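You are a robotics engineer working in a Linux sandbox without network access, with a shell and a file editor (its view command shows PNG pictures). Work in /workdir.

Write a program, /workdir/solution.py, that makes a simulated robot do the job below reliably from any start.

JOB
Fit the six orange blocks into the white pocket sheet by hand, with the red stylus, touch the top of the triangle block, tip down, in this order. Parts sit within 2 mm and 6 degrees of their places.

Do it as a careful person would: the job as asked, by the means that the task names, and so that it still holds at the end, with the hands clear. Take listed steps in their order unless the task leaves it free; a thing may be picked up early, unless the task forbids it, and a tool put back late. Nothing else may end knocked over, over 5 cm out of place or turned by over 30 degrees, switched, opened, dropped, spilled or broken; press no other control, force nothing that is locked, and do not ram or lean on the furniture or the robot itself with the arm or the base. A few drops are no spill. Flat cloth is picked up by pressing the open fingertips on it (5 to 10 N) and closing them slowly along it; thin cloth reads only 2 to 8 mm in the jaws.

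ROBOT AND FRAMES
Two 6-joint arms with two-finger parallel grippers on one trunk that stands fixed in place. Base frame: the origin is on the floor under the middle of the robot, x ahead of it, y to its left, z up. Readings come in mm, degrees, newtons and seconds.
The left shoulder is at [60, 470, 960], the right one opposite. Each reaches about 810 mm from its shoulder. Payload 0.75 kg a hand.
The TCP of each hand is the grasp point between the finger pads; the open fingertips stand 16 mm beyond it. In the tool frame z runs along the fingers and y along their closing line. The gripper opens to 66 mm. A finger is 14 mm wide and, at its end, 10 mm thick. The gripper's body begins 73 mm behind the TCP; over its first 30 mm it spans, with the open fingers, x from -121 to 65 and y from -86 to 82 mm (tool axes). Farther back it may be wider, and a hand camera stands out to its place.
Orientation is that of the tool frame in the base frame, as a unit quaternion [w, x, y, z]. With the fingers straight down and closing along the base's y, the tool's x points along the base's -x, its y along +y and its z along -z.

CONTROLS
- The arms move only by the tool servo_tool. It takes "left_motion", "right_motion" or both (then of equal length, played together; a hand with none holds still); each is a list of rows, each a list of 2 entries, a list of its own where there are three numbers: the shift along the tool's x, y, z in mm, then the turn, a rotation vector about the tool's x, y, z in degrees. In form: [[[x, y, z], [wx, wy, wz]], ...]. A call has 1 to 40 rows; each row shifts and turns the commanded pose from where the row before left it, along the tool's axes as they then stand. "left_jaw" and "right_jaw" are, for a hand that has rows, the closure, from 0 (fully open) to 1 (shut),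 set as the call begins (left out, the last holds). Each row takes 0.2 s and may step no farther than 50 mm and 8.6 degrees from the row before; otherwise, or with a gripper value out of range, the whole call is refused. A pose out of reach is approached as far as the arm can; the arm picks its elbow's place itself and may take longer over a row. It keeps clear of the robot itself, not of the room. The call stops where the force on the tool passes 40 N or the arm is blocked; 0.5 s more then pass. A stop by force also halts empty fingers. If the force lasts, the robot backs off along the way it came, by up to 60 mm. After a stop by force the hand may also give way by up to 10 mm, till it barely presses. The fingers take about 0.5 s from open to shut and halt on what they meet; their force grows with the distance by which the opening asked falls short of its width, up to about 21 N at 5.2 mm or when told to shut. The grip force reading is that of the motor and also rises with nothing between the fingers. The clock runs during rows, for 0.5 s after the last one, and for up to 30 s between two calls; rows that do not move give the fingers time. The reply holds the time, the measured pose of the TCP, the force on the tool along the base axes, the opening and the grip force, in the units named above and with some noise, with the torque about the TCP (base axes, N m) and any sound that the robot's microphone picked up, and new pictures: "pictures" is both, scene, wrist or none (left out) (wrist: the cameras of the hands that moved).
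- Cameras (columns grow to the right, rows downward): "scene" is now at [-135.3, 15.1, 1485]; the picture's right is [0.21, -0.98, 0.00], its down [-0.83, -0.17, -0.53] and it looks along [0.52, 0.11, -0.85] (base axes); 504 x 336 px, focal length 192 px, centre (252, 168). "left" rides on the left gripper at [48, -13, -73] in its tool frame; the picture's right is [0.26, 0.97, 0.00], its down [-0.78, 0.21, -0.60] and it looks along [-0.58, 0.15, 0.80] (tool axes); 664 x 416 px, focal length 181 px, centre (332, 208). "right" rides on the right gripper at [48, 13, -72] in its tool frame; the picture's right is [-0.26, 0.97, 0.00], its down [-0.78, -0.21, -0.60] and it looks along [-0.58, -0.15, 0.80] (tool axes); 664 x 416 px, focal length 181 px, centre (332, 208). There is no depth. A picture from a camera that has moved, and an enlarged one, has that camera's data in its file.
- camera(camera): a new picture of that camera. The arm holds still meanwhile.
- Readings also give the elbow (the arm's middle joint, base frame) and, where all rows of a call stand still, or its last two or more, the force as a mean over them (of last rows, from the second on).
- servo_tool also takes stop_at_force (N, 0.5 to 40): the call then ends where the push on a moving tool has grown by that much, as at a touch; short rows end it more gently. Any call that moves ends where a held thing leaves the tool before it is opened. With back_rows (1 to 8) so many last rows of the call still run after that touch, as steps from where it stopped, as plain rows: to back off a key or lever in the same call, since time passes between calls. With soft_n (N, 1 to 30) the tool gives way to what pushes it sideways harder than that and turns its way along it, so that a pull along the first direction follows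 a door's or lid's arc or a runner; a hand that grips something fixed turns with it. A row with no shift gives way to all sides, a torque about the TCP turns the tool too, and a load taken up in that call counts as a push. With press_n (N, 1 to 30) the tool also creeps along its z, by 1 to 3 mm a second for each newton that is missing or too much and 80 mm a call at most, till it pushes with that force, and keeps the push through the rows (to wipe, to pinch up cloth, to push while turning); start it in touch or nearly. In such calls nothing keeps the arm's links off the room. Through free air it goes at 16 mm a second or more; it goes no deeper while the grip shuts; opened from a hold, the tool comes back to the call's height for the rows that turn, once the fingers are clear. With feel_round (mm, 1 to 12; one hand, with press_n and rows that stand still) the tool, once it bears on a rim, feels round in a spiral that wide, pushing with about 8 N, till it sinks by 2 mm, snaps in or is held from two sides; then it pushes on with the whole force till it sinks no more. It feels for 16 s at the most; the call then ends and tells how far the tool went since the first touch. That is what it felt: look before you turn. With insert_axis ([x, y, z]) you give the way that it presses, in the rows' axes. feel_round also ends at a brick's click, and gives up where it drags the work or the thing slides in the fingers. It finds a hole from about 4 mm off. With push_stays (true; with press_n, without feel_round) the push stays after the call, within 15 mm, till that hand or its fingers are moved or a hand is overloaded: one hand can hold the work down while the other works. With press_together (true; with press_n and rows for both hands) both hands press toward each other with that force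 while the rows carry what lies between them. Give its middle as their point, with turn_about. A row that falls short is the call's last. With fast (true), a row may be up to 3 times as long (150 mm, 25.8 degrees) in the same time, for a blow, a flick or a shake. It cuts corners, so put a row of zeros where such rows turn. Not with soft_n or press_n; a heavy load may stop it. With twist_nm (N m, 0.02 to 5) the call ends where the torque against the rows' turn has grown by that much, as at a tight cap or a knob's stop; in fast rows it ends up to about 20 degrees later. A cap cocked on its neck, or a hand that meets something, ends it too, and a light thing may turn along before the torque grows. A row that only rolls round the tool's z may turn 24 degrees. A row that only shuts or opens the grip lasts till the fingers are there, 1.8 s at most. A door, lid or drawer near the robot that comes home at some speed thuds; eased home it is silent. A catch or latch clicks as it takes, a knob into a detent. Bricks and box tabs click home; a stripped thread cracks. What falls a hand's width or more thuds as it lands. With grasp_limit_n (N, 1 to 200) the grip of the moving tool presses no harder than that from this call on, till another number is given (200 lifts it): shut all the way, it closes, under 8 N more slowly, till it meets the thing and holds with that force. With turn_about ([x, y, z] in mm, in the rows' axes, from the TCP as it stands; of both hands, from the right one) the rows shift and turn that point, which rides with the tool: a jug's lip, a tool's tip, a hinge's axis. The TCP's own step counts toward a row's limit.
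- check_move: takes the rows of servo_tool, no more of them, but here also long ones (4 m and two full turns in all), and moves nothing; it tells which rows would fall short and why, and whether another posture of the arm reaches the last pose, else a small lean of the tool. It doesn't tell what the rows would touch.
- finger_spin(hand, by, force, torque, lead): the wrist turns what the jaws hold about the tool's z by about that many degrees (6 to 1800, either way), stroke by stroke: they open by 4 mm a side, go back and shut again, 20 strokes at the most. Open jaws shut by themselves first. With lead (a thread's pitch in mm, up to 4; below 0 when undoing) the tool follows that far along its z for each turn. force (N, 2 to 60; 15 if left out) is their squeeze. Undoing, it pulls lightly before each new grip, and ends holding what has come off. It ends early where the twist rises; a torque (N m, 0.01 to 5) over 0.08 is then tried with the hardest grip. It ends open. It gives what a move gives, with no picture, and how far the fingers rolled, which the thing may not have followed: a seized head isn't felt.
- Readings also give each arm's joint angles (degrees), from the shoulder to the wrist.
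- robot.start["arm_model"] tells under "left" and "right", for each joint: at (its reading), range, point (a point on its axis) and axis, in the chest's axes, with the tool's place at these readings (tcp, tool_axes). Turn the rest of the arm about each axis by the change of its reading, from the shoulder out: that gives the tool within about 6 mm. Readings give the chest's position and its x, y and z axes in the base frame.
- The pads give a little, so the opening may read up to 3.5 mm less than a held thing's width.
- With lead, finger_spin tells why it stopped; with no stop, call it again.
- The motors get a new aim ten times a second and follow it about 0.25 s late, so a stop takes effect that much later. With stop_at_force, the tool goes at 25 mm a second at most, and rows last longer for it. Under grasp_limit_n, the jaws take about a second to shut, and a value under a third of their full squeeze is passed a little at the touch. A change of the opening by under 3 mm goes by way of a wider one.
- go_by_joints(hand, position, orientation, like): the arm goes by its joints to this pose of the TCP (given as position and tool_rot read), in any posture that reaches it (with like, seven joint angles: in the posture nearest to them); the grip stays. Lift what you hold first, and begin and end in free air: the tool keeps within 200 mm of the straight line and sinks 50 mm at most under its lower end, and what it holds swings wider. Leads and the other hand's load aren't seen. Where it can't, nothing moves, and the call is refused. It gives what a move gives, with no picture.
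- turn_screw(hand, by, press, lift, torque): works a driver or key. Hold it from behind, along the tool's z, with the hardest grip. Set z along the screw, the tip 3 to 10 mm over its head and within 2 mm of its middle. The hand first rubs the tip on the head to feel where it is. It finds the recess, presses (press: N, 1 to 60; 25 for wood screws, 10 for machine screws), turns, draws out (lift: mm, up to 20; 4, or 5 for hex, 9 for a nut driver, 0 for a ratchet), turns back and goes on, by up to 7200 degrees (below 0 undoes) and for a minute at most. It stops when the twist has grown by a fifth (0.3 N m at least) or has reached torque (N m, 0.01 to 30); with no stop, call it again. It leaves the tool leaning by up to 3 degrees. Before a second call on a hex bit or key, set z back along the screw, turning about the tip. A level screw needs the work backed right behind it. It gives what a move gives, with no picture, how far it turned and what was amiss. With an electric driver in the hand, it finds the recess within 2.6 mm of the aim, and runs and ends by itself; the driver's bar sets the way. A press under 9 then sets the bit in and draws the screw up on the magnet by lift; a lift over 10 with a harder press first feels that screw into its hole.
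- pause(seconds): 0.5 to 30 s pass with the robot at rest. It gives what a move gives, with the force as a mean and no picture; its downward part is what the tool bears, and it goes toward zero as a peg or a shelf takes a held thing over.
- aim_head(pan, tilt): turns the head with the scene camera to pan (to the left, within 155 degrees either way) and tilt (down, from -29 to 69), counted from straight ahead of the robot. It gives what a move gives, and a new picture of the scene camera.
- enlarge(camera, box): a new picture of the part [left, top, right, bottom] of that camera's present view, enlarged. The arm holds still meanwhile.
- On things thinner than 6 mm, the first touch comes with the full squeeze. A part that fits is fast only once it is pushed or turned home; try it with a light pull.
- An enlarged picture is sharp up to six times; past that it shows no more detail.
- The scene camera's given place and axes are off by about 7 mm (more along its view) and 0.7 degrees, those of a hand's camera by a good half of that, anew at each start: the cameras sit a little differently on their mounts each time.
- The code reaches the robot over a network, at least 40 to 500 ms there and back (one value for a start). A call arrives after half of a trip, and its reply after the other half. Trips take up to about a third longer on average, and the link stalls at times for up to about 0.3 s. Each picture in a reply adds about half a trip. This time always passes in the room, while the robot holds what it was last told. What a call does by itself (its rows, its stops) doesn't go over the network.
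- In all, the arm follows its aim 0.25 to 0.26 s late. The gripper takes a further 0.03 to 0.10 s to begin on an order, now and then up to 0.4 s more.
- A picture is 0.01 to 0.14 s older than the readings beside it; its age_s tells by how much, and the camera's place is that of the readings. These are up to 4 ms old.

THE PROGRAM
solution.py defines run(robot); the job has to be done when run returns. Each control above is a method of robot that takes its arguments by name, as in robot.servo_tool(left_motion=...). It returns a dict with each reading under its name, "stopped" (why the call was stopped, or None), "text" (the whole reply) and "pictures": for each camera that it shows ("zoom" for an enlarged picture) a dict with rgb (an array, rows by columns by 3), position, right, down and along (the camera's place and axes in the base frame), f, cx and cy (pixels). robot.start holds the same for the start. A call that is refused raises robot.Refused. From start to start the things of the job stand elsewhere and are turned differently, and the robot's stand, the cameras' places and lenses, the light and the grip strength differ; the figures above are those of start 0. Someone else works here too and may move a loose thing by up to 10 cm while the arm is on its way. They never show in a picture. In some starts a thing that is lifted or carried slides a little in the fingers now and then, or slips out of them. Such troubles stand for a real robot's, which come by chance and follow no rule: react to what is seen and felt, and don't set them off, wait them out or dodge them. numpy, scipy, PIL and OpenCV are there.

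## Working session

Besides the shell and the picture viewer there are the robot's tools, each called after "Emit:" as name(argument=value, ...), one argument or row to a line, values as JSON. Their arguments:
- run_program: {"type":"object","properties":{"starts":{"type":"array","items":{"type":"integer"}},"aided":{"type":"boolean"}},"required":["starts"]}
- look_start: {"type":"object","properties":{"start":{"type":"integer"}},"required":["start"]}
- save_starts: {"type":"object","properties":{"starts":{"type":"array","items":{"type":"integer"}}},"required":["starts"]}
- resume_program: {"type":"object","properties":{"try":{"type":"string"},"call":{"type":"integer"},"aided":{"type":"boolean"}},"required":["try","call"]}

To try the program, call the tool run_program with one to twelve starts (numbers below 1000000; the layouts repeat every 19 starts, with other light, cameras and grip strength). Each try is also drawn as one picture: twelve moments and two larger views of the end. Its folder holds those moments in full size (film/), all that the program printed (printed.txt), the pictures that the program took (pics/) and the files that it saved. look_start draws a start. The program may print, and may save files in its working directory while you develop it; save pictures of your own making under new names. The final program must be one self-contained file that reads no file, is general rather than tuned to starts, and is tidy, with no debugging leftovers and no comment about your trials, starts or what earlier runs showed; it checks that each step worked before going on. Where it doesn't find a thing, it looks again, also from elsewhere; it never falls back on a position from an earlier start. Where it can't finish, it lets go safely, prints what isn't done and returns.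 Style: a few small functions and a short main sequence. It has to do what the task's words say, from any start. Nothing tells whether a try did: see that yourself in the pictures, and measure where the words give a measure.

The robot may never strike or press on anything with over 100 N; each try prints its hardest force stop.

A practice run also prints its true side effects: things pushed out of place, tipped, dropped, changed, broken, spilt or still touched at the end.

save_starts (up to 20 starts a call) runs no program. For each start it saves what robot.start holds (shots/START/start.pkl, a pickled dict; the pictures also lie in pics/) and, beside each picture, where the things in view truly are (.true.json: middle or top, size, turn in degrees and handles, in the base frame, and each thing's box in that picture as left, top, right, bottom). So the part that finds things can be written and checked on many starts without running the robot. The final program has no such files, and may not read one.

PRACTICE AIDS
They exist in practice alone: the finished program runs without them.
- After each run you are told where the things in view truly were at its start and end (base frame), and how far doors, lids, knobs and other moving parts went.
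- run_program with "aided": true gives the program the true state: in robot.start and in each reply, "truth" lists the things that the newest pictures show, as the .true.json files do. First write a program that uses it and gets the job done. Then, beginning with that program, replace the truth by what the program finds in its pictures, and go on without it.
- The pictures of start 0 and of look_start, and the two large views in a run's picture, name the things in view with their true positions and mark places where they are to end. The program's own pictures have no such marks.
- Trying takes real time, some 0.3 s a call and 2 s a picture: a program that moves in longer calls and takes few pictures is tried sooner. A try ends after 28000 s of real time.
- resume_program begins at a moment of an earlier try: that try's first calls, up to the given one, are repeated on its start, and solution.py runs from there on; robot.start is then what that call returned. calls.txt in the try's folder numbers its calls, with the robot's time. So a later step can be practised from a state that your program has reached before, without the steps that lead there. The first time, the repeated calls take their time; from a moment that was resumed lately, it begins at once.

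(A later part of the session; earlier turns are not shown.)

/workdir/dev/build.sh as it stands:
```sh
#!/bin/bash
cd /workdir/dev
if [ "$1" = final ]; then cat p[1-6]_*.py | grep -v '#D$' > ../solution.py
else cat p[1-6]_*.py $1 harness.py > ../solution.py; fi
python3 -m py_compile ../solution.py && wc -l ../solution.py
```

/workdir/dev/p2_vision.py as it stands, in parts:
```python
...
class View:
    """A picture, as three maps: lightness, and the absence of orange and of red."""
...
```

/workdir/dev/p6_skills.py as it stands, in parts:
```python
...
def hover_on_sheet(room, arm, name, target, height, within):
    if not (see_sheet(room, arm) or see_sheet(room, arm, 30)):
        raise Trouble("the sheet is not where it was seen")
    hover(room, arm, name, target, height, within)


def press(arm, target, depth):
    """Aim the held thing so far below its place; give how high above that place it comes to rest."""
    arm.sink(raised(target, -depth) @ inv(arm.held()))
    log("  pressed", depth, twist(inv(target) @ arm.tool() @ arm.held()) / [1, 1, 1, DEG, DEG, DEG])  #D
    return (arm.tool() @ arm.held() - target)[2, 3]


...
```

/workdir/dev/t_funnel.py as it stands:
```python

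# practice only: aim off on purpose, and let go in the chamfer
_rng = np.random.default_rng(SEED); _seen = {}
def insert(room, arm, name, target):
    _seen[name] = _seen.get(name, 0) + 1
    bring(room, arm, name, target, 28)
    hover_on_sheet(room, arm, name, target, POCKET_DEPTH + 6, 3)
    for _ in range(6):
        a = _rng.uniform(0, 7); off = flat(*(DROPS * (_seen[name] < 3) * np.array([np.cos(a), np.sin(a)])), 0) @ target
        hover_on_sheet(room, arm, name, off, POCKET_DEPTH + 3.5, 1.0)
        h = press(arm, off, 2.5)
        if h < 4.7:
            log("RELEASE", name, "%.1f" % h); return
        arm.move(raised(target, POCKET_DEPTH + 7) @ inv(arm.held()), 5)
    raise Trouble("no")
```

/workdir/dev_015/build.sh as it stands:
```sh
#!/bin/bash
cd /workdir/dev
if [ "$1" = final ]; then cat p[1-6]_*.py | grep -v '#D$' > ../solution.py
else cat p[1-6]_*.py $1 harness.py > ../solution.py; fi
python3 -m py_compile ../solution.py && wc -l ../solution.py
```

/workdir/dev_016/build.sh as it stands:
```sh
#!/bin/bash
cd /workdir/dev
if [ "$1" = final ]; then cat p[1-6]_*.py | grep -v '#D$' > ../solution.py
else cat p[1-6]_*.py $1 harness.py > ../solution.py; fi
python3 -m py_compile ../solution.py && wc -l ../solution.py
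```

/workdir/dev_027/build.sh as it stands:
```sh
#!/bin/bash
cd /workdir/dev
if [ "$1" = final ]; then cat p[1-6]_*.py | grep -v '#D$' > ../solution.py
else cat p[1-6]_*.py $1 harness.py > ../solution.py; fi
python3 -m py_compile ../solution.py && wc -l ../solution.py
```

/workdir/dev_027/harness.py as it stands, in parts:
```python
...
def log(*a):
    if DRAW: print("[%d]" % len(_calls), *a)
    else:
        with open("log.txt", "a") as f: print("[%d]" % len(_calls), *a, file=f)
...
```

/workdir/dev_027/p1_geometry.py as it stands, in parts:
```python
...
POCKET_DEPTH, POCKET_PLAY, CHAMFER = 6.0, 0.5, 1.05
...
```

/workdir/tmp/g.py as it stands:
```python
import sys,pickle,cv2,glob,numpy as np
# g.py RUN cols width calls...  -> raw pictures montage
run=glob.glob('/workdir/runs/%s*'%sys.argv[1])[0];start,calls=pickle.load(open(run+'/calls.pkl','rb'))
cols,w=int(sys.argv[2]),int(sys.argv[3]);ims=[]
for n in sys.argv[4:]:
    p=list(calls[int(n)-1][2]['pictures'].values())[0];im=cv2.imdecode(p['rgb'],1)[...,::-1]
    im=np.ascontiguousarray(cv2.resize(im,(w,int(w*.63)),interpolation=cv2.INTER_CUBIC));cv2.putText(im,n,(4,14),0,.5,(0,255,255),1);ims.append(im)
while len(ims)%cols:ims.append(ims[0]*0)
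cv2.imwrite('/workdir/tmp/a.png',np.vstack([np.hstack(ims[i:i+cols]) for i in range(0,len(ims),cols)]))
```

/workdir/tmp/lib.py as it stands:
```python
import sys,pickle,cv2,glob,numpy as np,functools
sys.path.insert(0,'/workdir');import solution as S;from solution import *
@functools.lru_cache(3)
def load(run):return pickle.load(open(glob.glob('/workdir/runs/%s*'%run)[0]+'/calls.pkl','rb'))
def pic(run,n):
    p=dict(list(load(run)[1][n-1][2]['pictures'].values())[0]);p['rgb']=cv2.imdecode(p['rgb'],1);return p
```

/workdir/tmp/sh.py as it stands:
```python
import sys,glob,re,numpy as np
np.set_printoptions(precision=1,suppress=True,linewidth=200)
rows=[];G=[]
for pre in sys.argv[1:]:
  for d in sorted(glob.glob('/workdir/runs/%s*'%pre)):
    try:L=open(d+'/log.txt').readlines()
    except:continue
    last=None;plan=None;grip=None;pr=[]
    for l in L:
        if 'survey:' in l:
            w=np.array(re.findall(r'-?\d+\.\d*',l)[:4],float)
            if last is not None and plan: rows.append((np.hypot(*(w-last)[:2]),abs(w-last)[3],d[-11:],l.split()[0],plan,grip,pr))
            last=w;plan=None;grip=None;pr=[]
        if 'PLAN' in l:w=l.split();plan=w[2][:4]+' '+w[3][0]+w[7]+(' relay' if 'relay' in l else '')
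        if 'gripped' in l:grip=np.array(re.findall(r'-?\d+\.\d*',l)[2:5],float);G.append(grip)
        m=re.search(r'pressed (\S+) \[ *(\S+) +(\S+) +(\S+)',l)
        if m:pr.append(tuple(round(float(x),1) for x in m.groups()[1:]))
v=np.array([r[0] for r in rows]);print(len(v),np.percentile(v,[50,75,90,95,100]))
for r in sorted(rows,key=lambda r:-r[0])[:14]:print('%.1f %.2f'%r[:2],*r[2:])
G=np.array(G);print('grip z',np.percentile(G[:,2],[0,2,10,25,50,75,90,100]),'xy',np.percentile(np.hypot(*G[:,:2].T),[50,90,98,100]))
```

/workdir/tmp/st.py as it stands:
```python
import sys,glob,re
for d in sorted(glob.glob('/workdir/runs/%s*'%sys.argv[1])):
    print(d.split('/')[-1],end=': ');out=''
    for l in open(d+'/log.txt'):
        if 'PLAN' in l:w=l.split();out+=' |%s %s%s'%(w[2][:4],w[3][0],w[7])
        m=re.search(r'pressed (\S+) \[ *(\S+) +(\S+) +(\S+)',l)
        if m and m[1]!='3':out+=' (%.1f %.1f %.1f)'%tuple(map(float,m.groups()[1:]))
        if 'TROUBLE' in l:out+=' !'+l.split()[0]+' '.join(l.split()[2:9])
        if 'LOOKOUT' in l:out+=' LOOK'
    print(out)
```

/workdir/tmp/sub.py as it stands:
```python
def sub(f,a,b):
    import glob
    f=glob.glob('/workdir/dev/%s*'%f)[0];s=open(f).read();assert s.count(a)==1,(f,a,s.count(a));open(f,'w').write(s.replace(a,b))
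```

Emit:
run_program(
  starts=[27,3,4,10],
)

```text
start 27: the program ran to its end; ended at 584 s after 335 calls; force stops 0; side effects: none; picture: runs/030_start27/film.png
truly, at the start (base frame, mm): square block middle [321.0, 15.0, 763.0], turned -80.0 degrees; triangle block middle [250.0, -174.0, 759.0], turned -49.0 degrees; semicircle block middle [249.0, 74.0, 763.0], turned -74.0 degrees; pentagon block middle [319.0, 78.0, 763.0], turned -91.0 degrees; diamond block middle [252.0, 10.0, 763.0], turned -2.0 degrees; trapezoid block middle [397.0, -153.0, 759.0], turned 7.0 degrees; red stylus middle [426.0, 5.0, 808.0], turned -81.0 degrees; carrying handle middle [469.0, 215.0, 789.0], turned to -0.0 degrees (shut 0.0, open 90.0); left latch lever middle [471.0, 375.0, 822.0], turned to -0.0 degrees (shut 0.0, open 110.0); block tray middle [286.0, 12.0, 754.0], turned -86.0 degrees; right latch lever middle [471.0, 55.0, 822.0], turned to -0.0 degrees (shut 0.0, open 110.0); pocket sheet middle [305.0, 245.0, 756.0], turned -90.0 degrees; left latch loop middle [471.0, 375.0, 809.0], turned to 0.0 degrees (shut 0.0, open 170.0); power switch middle [473.0, -23.0, 805.0], turned to 12.0 degrees (shut -12.0, open 12.0); stop button rim middle [539.0, -46.0, 854.0], turned to -0.0 degrees (shut 0.0, open 50.0); emergency stop button middle [539.0, -46.0, 854.0], slid to -0.0 (shut 0.0, open 4.0)
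truly, at the end (base frame, mm): square block middle [271.0, 314.0, 765.0], turned 57.0 degrees; triangle block middle [347.0, 246.0, 765.0], turned -66.0 degrees; semicircle block middle [344.0, 172.0, 765.0], turned -130.0 degrees; pentagon block middle [272.0, 174.0, 765.0], turned -70.0 degrees; diamond block middle [343.0, 314.0, 765.0], turned -38.0 degrees; trapezoid block middle [270.0, 244.0, 765.0], turned -62.0 degrees; red stylus middle [429.0, 5.0, 808.0], turned -86.0 degrees; left latch lever middle [471.0, 375.0, 822.0], turned to -0.0 degrees (shut 0.0, open 110.0); touch pointer middle [485.0, -475.0, 755.0], turned -90.0 degrees; pocket sheet middle [307.0, 244.0, 756.0], turned -90.0 degrees; memory stick middle [544.0, -373.0, 754.0], turned -82.0 degrees; carrying handle middle [469.0, 215.0, 789.0], turned to -0.0 degrees (shut 0.0, open 90.0); vision keypad middle [550.0, -270.0, 762.0], turned -90.0 degrees; red supply lead middle [685.0, 427.0, 859.0]; black supply lead middle [690.0, 426.0, 861.0]; wooden shape board middle [600.0, -600.0, 755.0], turned -90.0 degrees
truly, parts that move: carrying handle turns from 0 (shut) to 90 (open) degrees: -0 at the start, -0 to -0 on the way, -0 at the end; left latch lever turns from 0 (shut) to 110 (open) degrees: -0 at the start, -0 to -0 on the way, -0 at the end; right latch lever turns from 0 (shut) to 110 (open) degrees: -0 at the start, -0 to -0 on the way, -0 at the end; left latch loop turns from 0 (shut) to 170 (open) degrees: 0 at the start, 0 to 0 on the way, 0 at the end; power switch turns from -12 (shut) to 12 (open) degrees: 12 at the start, 12 to 12 on the way, 12 at the end; stop button rim turns from 0 (shut) to 50 (open) degrees: -0 at the start, -0 to -0 on the way, -0 at the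 end; emergency stop button slides from 0 (shut) to 4 (open) mm: -0 at the start, -0 to -0 on the way, -0 at the end; teach key slides from 0 (shut) to 3 (open) mm: -0 at the start, -0 to -0 on the way, -0 at the end
Trouble: the diamond block is not where it was seen
Done.
real time 1050 s, calls 335, pictures 146

start 3: the program ran to its end; ended at 521 s after 351 calls; force stops 0; side effects: none; picture: runs/030_start3/film.png
truly, at the start (base frame, mm): square block middle [418.0, -111.0, 763.0], turned -85.0 degrees; triangle block middle [274.0, -245.0, 759.0], turned 153.0 degrees; semicircle block middle [343.0, -61.0, 763.0], turned -164.0 degrees; pentagon block middle [422.0, -47.0, 763.0], turned -96.0 degrees; diamond block middle [348.0, -110.0, 763.0], turned -7.0 degrees; trapezoid block middle [369.0, -229.0, 759.0], turned -41.0 degrees; red stylus middle [503.0, -24.0, 808.0], turned -84.0 degrees; pocket sheet middle [405.0, 145.0, 756.0], turned -90.0 degrees; block tray middle [383.0, -110.0, 754.0], turned -91.0 degrees; carrying handle middle [569.0, 115.0, 789.0], turned to -0.0 degrees (shut 0.0, open 90.0); stylus stand middle [504.0, -24.0, 772.0], turned -84.0 degrees; right latch lever middle [571.0, -45.0, 822.0], turned to -0.0 degrees (shut 0.0, open 110.0); power switch middle [573.0, -123.0, 805.0], turned to 12.0 degrees (shut -12.0, open 12.0); left latch lever middle [571.0, 275.0, 822.0], turned to -0.0 degrees (shut 0.0, open 110.0); stop button rim middle [639.0, -146.0, 854.0], turned to -0.0 degrees (shut 0.0, open 50.0); emergency stop button middle [639.0, -146.0, 854.0], slid to -0.0 (shut 0.0, open 4.0)
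truly, at the end (base frame, mm): square block middle [370.0, 215.0, 765.0], turned -123.0 degrees; triangle block middle [440.0, 138.0, 765.0], turned 174.0 degrees; semicircle block middle [441.0, 74.0, 765.0], turned -128.0 degrees; pentagon block middle [370.0, 75.0, 765.0], turned -70.0 degrees; diamond block middle [442.0, 214.0, 765.0], turned -38.0 degrees; trapezoid block middle [368.0, 145.0, 765.0], turned -62.0 degrees; red stylus middle [507.0, -25.0, 808.0], turned -93.0 degrees; left latch lever middle [571.0, 275.0, 822.0], turned to -0.0 degrees (shut 0.0, open 110.0); left latch loop middle [571.0, 275.0, 809.0], turned to 0.0 degrees (shut 0.0, open 170.0); touch pointer middle [585.0, -575.0, 755.0], turned -90.0 degrees; save key middle [636.0, -421.0, 776.0], slid to -0.0 (shut 0.0, open 3.0); calibrate key middle [636.0, -387.0, 776.0], slid to -0.0 (shut 0.0, open 3.0); pocket sheet middle [405.0, 145.0, 756.0], turned -90.0 degrees; memory stick middle [644.0, -473.0, 754.0], turned -82.0 degrees
truly, parts that move: carrying handle turns from 0 (shut) to 90 (open) degrees: -0 at the start, -0 to -0 on the way, -0 at the end; right latch lever turns from 0 (shut) to 110 (open) degrees: -0 at the start, -0 to -0 on the way, -0 at the end; power switch turns from -12 (shut) to 12 (open) degrees: 12 at the start, 12 to 12 on the way, 12 at the end; left latch lever turns from 0 (shut) to 110 (open) degrees: -0 at the start, -0 to -0 on the way, -0 at the end; stop button rim turns from 0 (shut) to 50 (open) degrees: -0 at the start, -0 to -0 on the way, -0 at the end; emergency stop button slides from 0 (shut) to 4 (open) mm: -0 at the start, -0 to -0 on the way, -0 at the end; left latch loop turns from 0 (shut) to 170 (open) degrees: 0 at the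 start, 0 to 0 on the way, 0 at the end; save key slides from 0 (shut) to 3 (open) mm: -0 at the start, -0 to -0 on the way, -0 at the end
Done.
real time 982 s, calls 351, pictures 142

start 4: the program ran to its end; ended at 502 s after 329 calls; force stops 0; side effects: none; picture: runs/030_start4/film.png
truly, at the start (base frame, mm): square block middle [428.0, -189.0, 759.0], turned 106.0 degrees; triangle block middle [333.0, -313.0, 759.0], turned -33.0 degrees; semicircle block middle [228.0, -117.0, 759.0], turned -88.0 degrees; pentagon block middle [371.0, -103.0, 763.0], turned 97.0 degrees; diamond block middle [295.0, -145.0, 763.0], turned -6.0 degrees; trapezoid block middle [365.0, -209.0, 763.0], turned -104.0 degrees; red stylus middle [466.0, -119.0, 808.0], turned -92.0 degrees; pocket sheet middle [355.0, 95.0, 756.0], turned -90.0 degrees; carrying handle middle [519.0, 65.0, 789.0], turned to -0.0 degrees (shut 0.0, open 90.0); right latch lever middle [521.0, -95.0, 822.0], turned to -0.0 degrees (shut 0.0, open 110.0); block tray middle [330.0, -145.0, 754.0], turned -90.0 degrees; stylus stand middle [466.0, -119.0, 772.0], turned -92.0 degrees; left latch lever middle [521.0, 225.0, 822.0], turned to -0.0 degrees (shut 0.0, open 110.0); left latch loop middle [521.0, 225.0, 809.0], turned to 0.0 degrees (shut 0.0, open 170.0); stop button rim middle [589.0, -196.0, 854.0], turned to -0.0 degrees (shut 0.0, open 50.0); emergency stop button middle [589.0, -196.0, 854.0], slid to -0.0 (shut 0.0, open 4.0)
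truly, at the end (base frame, mm): square block middle [320.0, 167.0, 765.0], turned 147.0 degrees; triangle block middle [398.0, 100.0, 765.0], turned -66.0 degrees; semicircle block middle [393.0, 26.0, 765.0], turned -128.0 degrees; pentagon block middle [318.0, 25.0, 765.0], turned 146.0 degrees; diamond block middle [392.0, 167.0, 765.0], turned 142.0 degrees; trapezoid block middle [320.0, 97.0, 765.0], turned -62.0 degrees; red stylus middle [466.0, -119.0, 808.0], turned -91.0 degrees; save key middle [586.0, -471.0, 776.0], slid to -0.0 (shut 0.0, open 3.0); calibrate key middle [586.0, -437.0, 776.0], slid to -0.0 (shut 0.0, open 3.0); left latch lever middle [521.0, 225.0, 822.0], turned to -0.0 degrees (shut 0.0, open 110.0); left latch loop middle [521.0, 225.0, 809.0], turned to 0.0 degrees (shut 0.0, open 170.0); touch pointer middle [535.0, -625.0, 755.0], turned -90.0 degrees; vision keypad middle [600.0, -420.0, 762.0], turned -90.0 degrees; memory stick middle [594.0, -523.0, 754.0], turned -82.0 degrees; keypad cord middle [582.0, -300.0, 760.0]; stop button rim middle [589.0, -196.0, 854.0], turned to -0.0 degrees (shut 0.0, open 50.0)
truly, parts that move: carrying handle turns from 0 (shut) to 90 (open) degrees: -0 at the start, -0 to -0 on the way, -0 at the end; right latch lever turns from 0 (shut) to 110 (open) degrees: -0 at the start, -0 to -0 on the way, -0 at the end; left latch lever turns from 0 (shut) to 110 (open) degrees: -0 at the start, -0 to -0 on the way, -0 at the end; left latch loop turns from 0 (shut) to 170 (open) degrees: 0 at the start, 0 to 0 on the way, 0 at the end; stop button rim turns from 0 (shut) to 50 (open) degrees: -0 at the start, -0 to -0 on the way, -0 at the end; emergency stop button slides from 0 (shut) to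 4 (open) mm: -0 at the start, -0 to -0 on the way, -0 at the end; power switch turns from -12 (shut) to 12 (open) degrees: 12 at the start, 12 to 12 on the way, 12 at the end; capture key slides from 0 (shut) to 3 (open) mm: -0 at the start, -0 to -0 on the way, -0 at the end
Done.
real time 922 s, calls 329, pictures 136

start 10: the program ran to its end; ended at 540 s after 313 calls; force stops 0; side effects: none; picture: runs/030_start10/film.png
truly, at the start (base frame, mm): square block middle [343.0, -83.0, 763.0], turned -82.0 degrees; triangle block middle [266.0, -272.0, 759.0], turned 46.0 degrees; semicircle block middle [272.0, -22.0, 763.0], turned -76.0 degrees; pentagon block middle [342.0, -19.0, 763.0], turned -93.0 degrees; diamond block middle [253.0, -137.0, 763.0], turned 79.0 degrees; trapezoid block middle [432.0, -195.0, 759.0], turned 128.0 degrees; red stylus middle [478.0, -82.0, 808.0], turned -93.0 degrees; stop button rim middle [589.0, -146.0, 854.0], turned to -0.0 degrees (shut 0.0, open 50.0); power switch middle [523.0, -123.0, 805.0], turned to 12.0 degrees (shut -12.0, open 12.0); pocket sheet middle [355.0, 145.0, 756.0], turned -90.0 degrees; capture key middle [586.0, -319.0, 776.0], slid to -0.0 (shut 0.0, open 3.0); carrying handle middle [519.0, 115.0, 789.0], turned to -0.0 degrees (shut 0.0, open 90.0); teach key middle [586.0, -353.0, 776.0], slid to -0.0 (shut 0.0, open 3.0); keypad cord middle [582.0, -250.0, 760.0]; right latch lever middle [521.0, -45.0, 822.0], turned to -0.0 degrees (shut 0.0, open 110.0); calibrate key middle [586.0, -387.0, 776.0], slid to -0.0 (shut 0.0, open 3.0)
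truly, at the end (base frame, mm): square block middle [320.0, 215.0, 765.0], turned -123.0 degrees; triangle block middle [388.0, 148.0, 765.0], turned 54.0 degrees; semicircle block middle [393.0, 73.0, 765.0], turned -128.0 degrees; pentagon block middle [322.0, 76.0, 765.0], turned -70.0 degrees; diamond block middle [391.0, 215.0, 765.0], turned 142.0 degrees; trapezoid block middle [320.0, 144.0, 765.0], turned -62.0 degrees; red stylus middle [480.0, -81.0, 808.0], turned -93.0 degrees; left latch lever middle [521.0, 275.0, 822.0], turned to -0.0 degrees (shut 0.0, open 110.0); touch pointer middle [535.0, -575.0, 755.0], turned -90.0 degrees; save key middle [586.0, -421.0, 776.0], slid to -0.0 (shut 0.0, open 3.0); calibrate key middle [586.0, -387.0, 776.0], slid to -0.0 (shut 0.0, open 3.0); teach key middle [586.0, -353.0, 776.0], slid to -0.0 (shut 0.0, open 3.0); memory stick middle [594.0, -473.0, 754.0], turned -82.0 degrees; capture key middle [586.0, -319.0, 776.0], slid to -0.0 (shut 0.0, open 3.0); vision keypad middle [600.0, -370.0, 762.0], turned -90.0 degrees; pocket sheet middle [356.0, 145.0, 756.0], turned -90.0 degrees
truly, parts that move: stop button rim turns from 0 (shut) to 50 (open) degrees: -0 at the start, -0 to -0 on the way, -0 at the end; power switch turns from -12 (shut) to 12 (open) degrees: 12 at the start, 12 to 12 on the way, 12 at the end; capture key slides from 0 (shut) to 3 (open) mm: -0 at the start, -0 to -0 on the way, -0 at the end; carrying handle turns from 0 (shut) to 90 (open) degrees: -0 at the start, -0 to -0 on the way, -0 at the end; teach key slides from 0 (shut) to 3 (open) mm: -0 at the start, -0 to -0 on the way, -0 at the end; right latch lever turns from 0 (shut) to 110 (open) degrees: -0 at the start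, -0 to -0 on the way, -0 at the end; calibrate key slides from 0 (shut) to 3 (open) mm: -0 at the start, -0 to -0 on the way, -0 at the end; right latch loop turns from 0 (shut) to 170 (open) degrees: 0 at the start, 0 to 0 on the way, 0 at the end
Done.
real time 953 s, calls 313, pictures 131
```

```bash
cd /workdir; python3 tmp/st.py 030 | sed 's/(\([-0-9.]*\) \([-0-9.]*\) /(/g'; grep -h RELEASE runs/030*/log.txt | awk '{printf "%s ",$4}'; echo; python3 tmp/sh.py 030 | cut -c1-160 | sed -n '1,6p;16p';  python3 - <<'EOF'
import glob,re,numpy as np
out=[];b=[]
for f in glob.glob('/workdir/runs/030*/log.txt'):
    L=open(f).readlines();z=[]
    for l in L:
        if 'sunk' in l:z.append(re.findall(r'-?\d+\.\d*',l)[2])
        if 'gripped' in l:
            if len(z)>1:out.append(z)
            z=[]
print(out)
for f in glob.glob('/workdir/runs/0[23][089]*/log.txt'):
    b+=[[float(x) for x in re.findall(r'-?\d+\.\d+',l)] for l in open(f) if 'sits?' in l]
b=np.array(b);print(len(b),np.percentile(b,[0,1,50,99,100],axis=0).T)
EOF
```

```text
030_start10:  |pent l0 (3.8) |semi l0 (-0.6) |squa l16 (-0.8) |tria r0 |tria l0 (-1.0) |diam r0 |diam l0 (-1.2) |trap r0 |trap l0 (-0.9) |styl l36 (-1.4) (0.6) (-0.1)
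030_start27:  |pent l0 (-0.8) |semi l0 (5.1) (4.7) |diam l0 ![99]the diamond block is not where it |diam l0 (4.7) |diam l0 (-0.7) |squa l0 (-0.8) |tria r0 |tria l0 (3.4) |trap r0 |trap l0 (-0.8) |styl l28 (-2.1) (-2.2) (-0.4) (0.6)
030_start3:  |pent r16 (-0.5) |diam l24 (5.2) (5.3) (-0.5) |semi r24 (-0.7) |tria r0 |tria l8 (-0.8) |squa r0 |squa l8 (2.3) |squa l0 (-0.7) |trap r8 |trap l8 (3.6) |styl l32 (-0.6) (1.5) (0.6)
030_start4:  |pent r0 (-0.7) |trap r8 (5.2) (4.5) |semi r8 (-1.1) |tria r24 (4.2) |diam r0 |diam l0 (-0.7) |squa r8 |squa l0 (5.5) (2.7) |squa l0 (0.1) |styl r32 (-0.6) (-0.2) (0.7)
3.8 -0.6 -0.8 -1.0 -1.2 -0.9 -0.7 4.7 4.7 -0.7 -0.8 3.4 -0.8 -0.5 -0.5 -0.7 -0.8 2.3 -0.7 3.7 -0.7 4.5 -1.1 4.2 -0.7 2.7 0.1 
42 [0.  0.2 0.5 0.7 2.5]
2.5 0.15 /030_start4 [97] trap r8 [ 0.4  1.  -0.6] [(-1.6, 2.6, 5.2), (-0.0, 1.1, 4.5)]
1.2 0.05 030_start27 [335] styl l28 [-0.1  1.7 -0.4] [(1.1, -2.9, -2.1), (1.8, -5.1, -2.2), (0.7, 1.5, -0.4), (1.0, 0.6, 0.6)]
0.7 0.14 030_start27 [62] pent l0 [ 0.8  1.6 -0.8] [(0.6, -0.8, -0.8)]
0.6 0.04 030_start10 [313] styl l36 [ 0.2  0.7 -1.9] [(0.5, -1.9, -1.4), (0.7, -0.2, 0.6), (3.1, 0.6, -0.1)]
0.6 0.03 030_start27 [248] tria l0 [ 0.6 -0.3  0.6] [(0.0, 0.0, 3.4)]
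grip z [-1.9 -1.4 -0.9 -0.8 -0.5 -0.   0.6  1.2] xy [0.8 1.5 1.7 1.8]
[['-2.85', '1.25'], ['-3.69', '-1.84']]
1000 [[ 7.900e-01  9.900e-01  1.000e+00  1.000e+00  1.000e+00]
 [-3.420e+00 -1.190e+00 -6.500e-01  3.000e-01  9.000e-01]
 [-5.000e-01 -2.000e-03  4.200e-01  8.201e-01  3.600e+00]]
```

```bash
cd /workdir/tmp; cat > e7.py <<'EOF'
from sub import sub
sub('p6','''    """Press the block into its pocket; where it stays on the rim, lift it and aim anew."""
''','''    """Press the block into its pocket; where it stays on the rim, lift it and aim anew.
    From the second try on it need only be well inside the chamfer: once free, it slips in."""
''')
sub('p6','''    for _ in range(6):
        hover_on_sheet(room, arm, name, target, POCKET_DEPTH + 3.5, 1.0)
        if press(arm, target, 2.5) < 3:
''','''    for low_enough in (3, 4.2, 4.2, 4.5, 4.5, 4.5):
        hover_on_sheet(room, arm, name, target, POCKET_DEPTH + 3.5, 1.0)
        if press(arm, target, 2.5) < low_enough:
''')
EOF
python3 e7.py; cd ..; dev/build.sh; for s in 32 33; do grep -B4 -A1 "TROUBLE the.*\(fell short\|semi\|pentagon\)" runs/029_start$s/log.txt | grep -v "sits?\|sheet share" | cut -c1-140; echo; done
```

```text
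1480 ../solution.py
[342]   held semicircle 0.94 gap 41.9 [-0.06 -0.03 -0.1   0.02 -0.01  0.33]
[343]    settle 2.61 1.07 [-0.27  0.26 -0.3  -0.02  0.   -0.01]
[344] STOPPED stopped in row 4 (left hand): the held thing left the tool; the commanded pose is now the measured one
[344] LAG [ 0.39  1.02  0.57  0.14 -1.27  0.27] [-48.99  65.45  41.8   -4.01  87.52 156.64]
[345] TROUBLE the left arm fell short: stopped in row 4 (left hand): the held thing left the tool; the commanded pose is now the measured on

[56] survey: sheet [444.    59.76 771.42] -89.14 seated [] loose ['diamond', 'pentagon', 'semicircle', 'square', 'trapezoid', 'triangle']
[56]   from [ 429.43 -116.33  762.72] [0. 0. 1.] [ 4.01  0.43 25.  ]
[56] PLAN pentagon right cost 0.2 tilt 0 [409.05 -10.77 765.42] 
[59]   see pentagon 0.01 [-25.55   3.12   6.02] [-0.  -0.   3.9]
[59] TROUBLE the pentagon block is not where it was seen
--
[107] PLAN semicircle right cost 4.8 tilt 16 [481.02  -9.69 765.42] 
[110]   see semicircle 0.64 [-1.03  0.52 -2.29] [ 0.02 -0.05  0.38]
[111]    settle 0.40 0.13 [-0.    0.04 -0.09  0.06  0.19  0.14]
[112]   see semicircle 0.59 [1.04 3.94 3.44] [-0.37 -5.61 -4.66]
[112] TROUBLE the semicircle block is not where it was seen
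--
[135]   held triangle 1.00 gap 33.9 [-0.12  0.02 -0.31 -0.01 -0.27  0.13]
[136]    settle 5.75 7.25 [ 0.25 -0.   -1.1  -0.06  0.01  0.23]
[137] STOPPED stopped in row 8 (right hand): the held thing left the tool; the commanded pose is now the measured one
[137] LAG [-0.33  0.24 -0.33  0.    0.06 -0.42] [51.23 74.75 27.   -0.61 54.63 -6.16]
[138] TROUBLE the right arm fell short: stopped in row 8 (right hand): the held thing left the tool; the commanded pose is now the measured 
--
[265] survey: sheet [443.96  59.85 771.42] -89.13 seated ['diamond', 'pentagon', 'square', 'triangle'] loose ['semicircle', 'trapezoid']
[265]   from [326.76 -87.17 759.07] [0. 0. 1.] [ 1.05  1.5  27.27]
[265] PLAN semicircle right cost 7.8 tilt 16 [481.02  -9.59 765.42] 
[268]   see semicircle 0.52 [-0.91  3.62  1.26] [ 1.36 -6.21 -5.62]
[268] TROUBLE the semicircle block is not where it was seen
```

```bash
cd /workdir; python3 tmp/g.py 029_start33 3 500 110 112 268; grep -h "  see [tspd][a-z]* " runs/02[89]*/log.txt runs/030*/log.txt | grep -v "stylus\|stand" | awk '{print $4}' | sort -n | awk '{a[NR]=$1} END{print NR; for(i=1;i<=40;i++)printf "%s ",a[i]; print ""}'; grep -h "  held [tspd][a-z]* " runs/02[89]*/log.txt runs/030*/log.txt | awk '{print $4}' | sort -n | awk '{a[NR]=$1} END{print NR; for(i=1;i<=30;i++)printf "%s ",a[i]; print ""}'
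```

```text
468
0.00 0.00 0.01 0.01 0.02 0.08 0.08 0.10 0.38 0.52 0.59 0.61 0.64 0.66 0.72 0.73 0.74 0.75 0.76 0.76 0.76 0.77 0.78 0.78 0.78 0.78 0.78 0.79 0.79 0.79 0.79 0.79 0.79 0.79 0.80 0.81 0.82 0.82 0.82 0.82 
695
0.63 0.65 0.69 0.72 0.72 0.73 0.73 0.75 0.76 0.77 0.77 0.78 0.78 0.78 0.78 0.78 0.80 0.80 0.80 0.81 0.81 0.81 0.81 0.81 0.82 0.82 0.82 0.82 0.82 0.82 
```

View /workdir/tmp/a.png

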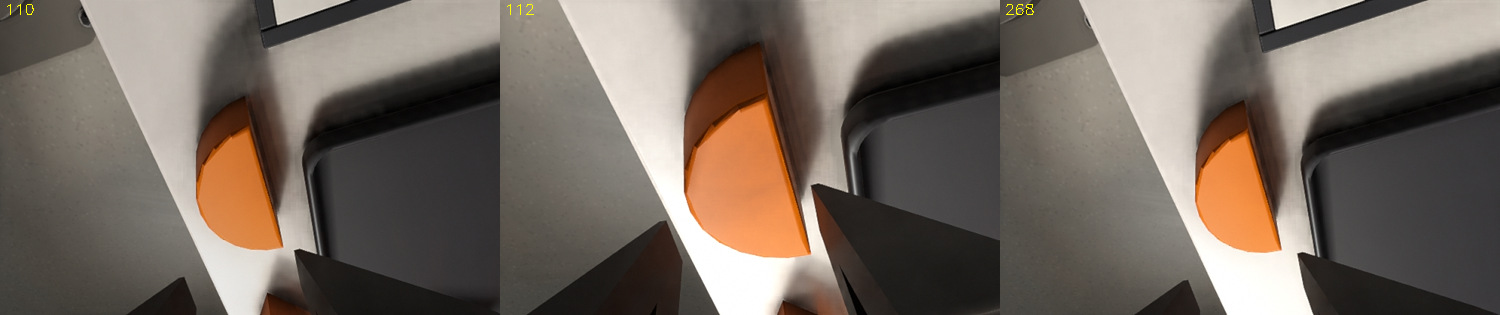

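```bash
cd /workdir/tmp; cat > u2.py <<'EOF'
from lib import *
ims=[]
for n in (110,112,268):
    p=pic('029_start33',n);v=View(p);rgb=p['rgb'].astype(np.float32)
    grey = rgb.mean(2);pale = (np.ptp(rgb, axis=2) < 0.3 * grey) & (grey > 60) & (rgb.max(2) < 250);white = np.median(rgb[pale], 0)
    r,g,b=np.moveaxis(rgb * white.mean() / white, 2, 0);c=np.minimum(r-b,5*np.minimum(g-b,r-g))
    ims.append(np.vstack([np.uint8(-v.orange*2.5),np.uint8((c/(r+25)*400).clip(0,255))])[:,150:520])
    if n==112:print(white,[np.round([r[y,x],g[y,x],b[y,x]]).tolist() for x,y in((320,110),(330,250),(385,150),(395,200),(372,130))])
cv2.imwrite('a.png',np.hstack(ims))
EOF
python3 u2.py
```

```text
[124. 119. 110.] [[76.0, 36.0, 14.0], [213.0, 134.0, 88.0], [61.0, 44.0, 37.0], [68.0, 47.0, 41.0], [56.0, 38.0, 32.0]]
```

View /workdir/tmp/a.png

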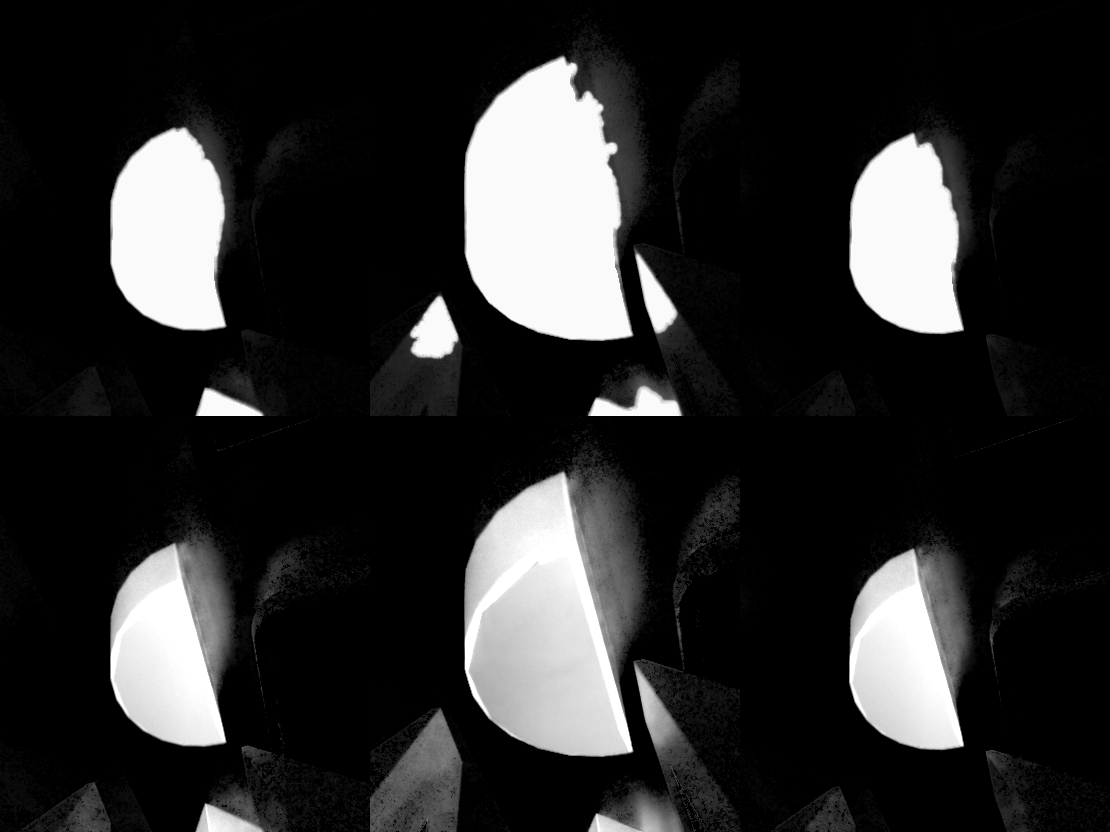

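```bash
cd /workdir; ls; ls dev tmp | head -100; cat dev/build.sh; wc -l dev/p*.py
```

```text
__pycache__
dev
dev_015
dev_016
dev_027
pics
runs
shots
solution.py
start0
tmp
dev:
__pycache__
base.py
build.sh
harness.py
kin.py
mk_drop.sh
p1_geometry.py
p2_vision.py
p3_arm.py
p4_survey.py
p5_plan.py
p6_skills.py
replay.py
t_drop.py
t_drop2.py
t_funnel.py
t_tmp.py
vis0.py
x1.py

tmp:
a.png
all_left.png
all_scene.png
an1.py
an2.py
an3.py
an5.py
an6.py
b.png
b1.py
b1.txt
b2.py
b3.py
b4.py
b5.py
b6.py
b7.py
b8.py
b9.py
bias.pkl
bias.py
bias2.py
bias3.py
bulge_027_start7.pkl
bulge_027_start8.pkl
c.py
cal1.pkl
cal1.py
cal2.py
cal3.pkl
cal3.py
cal4.py
draw
draw0
draw13
draw19
draw4
draw5
draw9
e1.py
e2.py
e3.py
e4.py
e5.py
e6.py
e7.py
g.py
items.pkl
j1.py
j2.py
lib.py
m.py
o1.py
o1.txt
o2.txt
p0.png
p4.png
patch.py
post.pkl
r.txt
r0.txt
r13.txt
r4.txt
raw.png
s1.py
s2.py
s3.py
s4.py
s5.py
sh.py
sits.pkl
st.py
sub.py
t1.py
t2.py
t3.py
t5.py
t6.py
#!/bin/bash
cd /workdir/dev
if [ "$1" = final ]; then cat p[1-6]_*.py | grep -v '#D$' > ../solution.py
else cat p[1-6]_*.py $1 harness.py > ../solution.py; fi
python3 -m py_compile ../solution.py && wc -l ../solution.py
  191 dev/p1_geometry.py
  250 dev/p2_vision.py
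  216 dev/p3_arm.py
  208 dev/p4_survey.py
  220 dev/p5_plan.py
  353 dev/p6_skills.py
 1438 total
```

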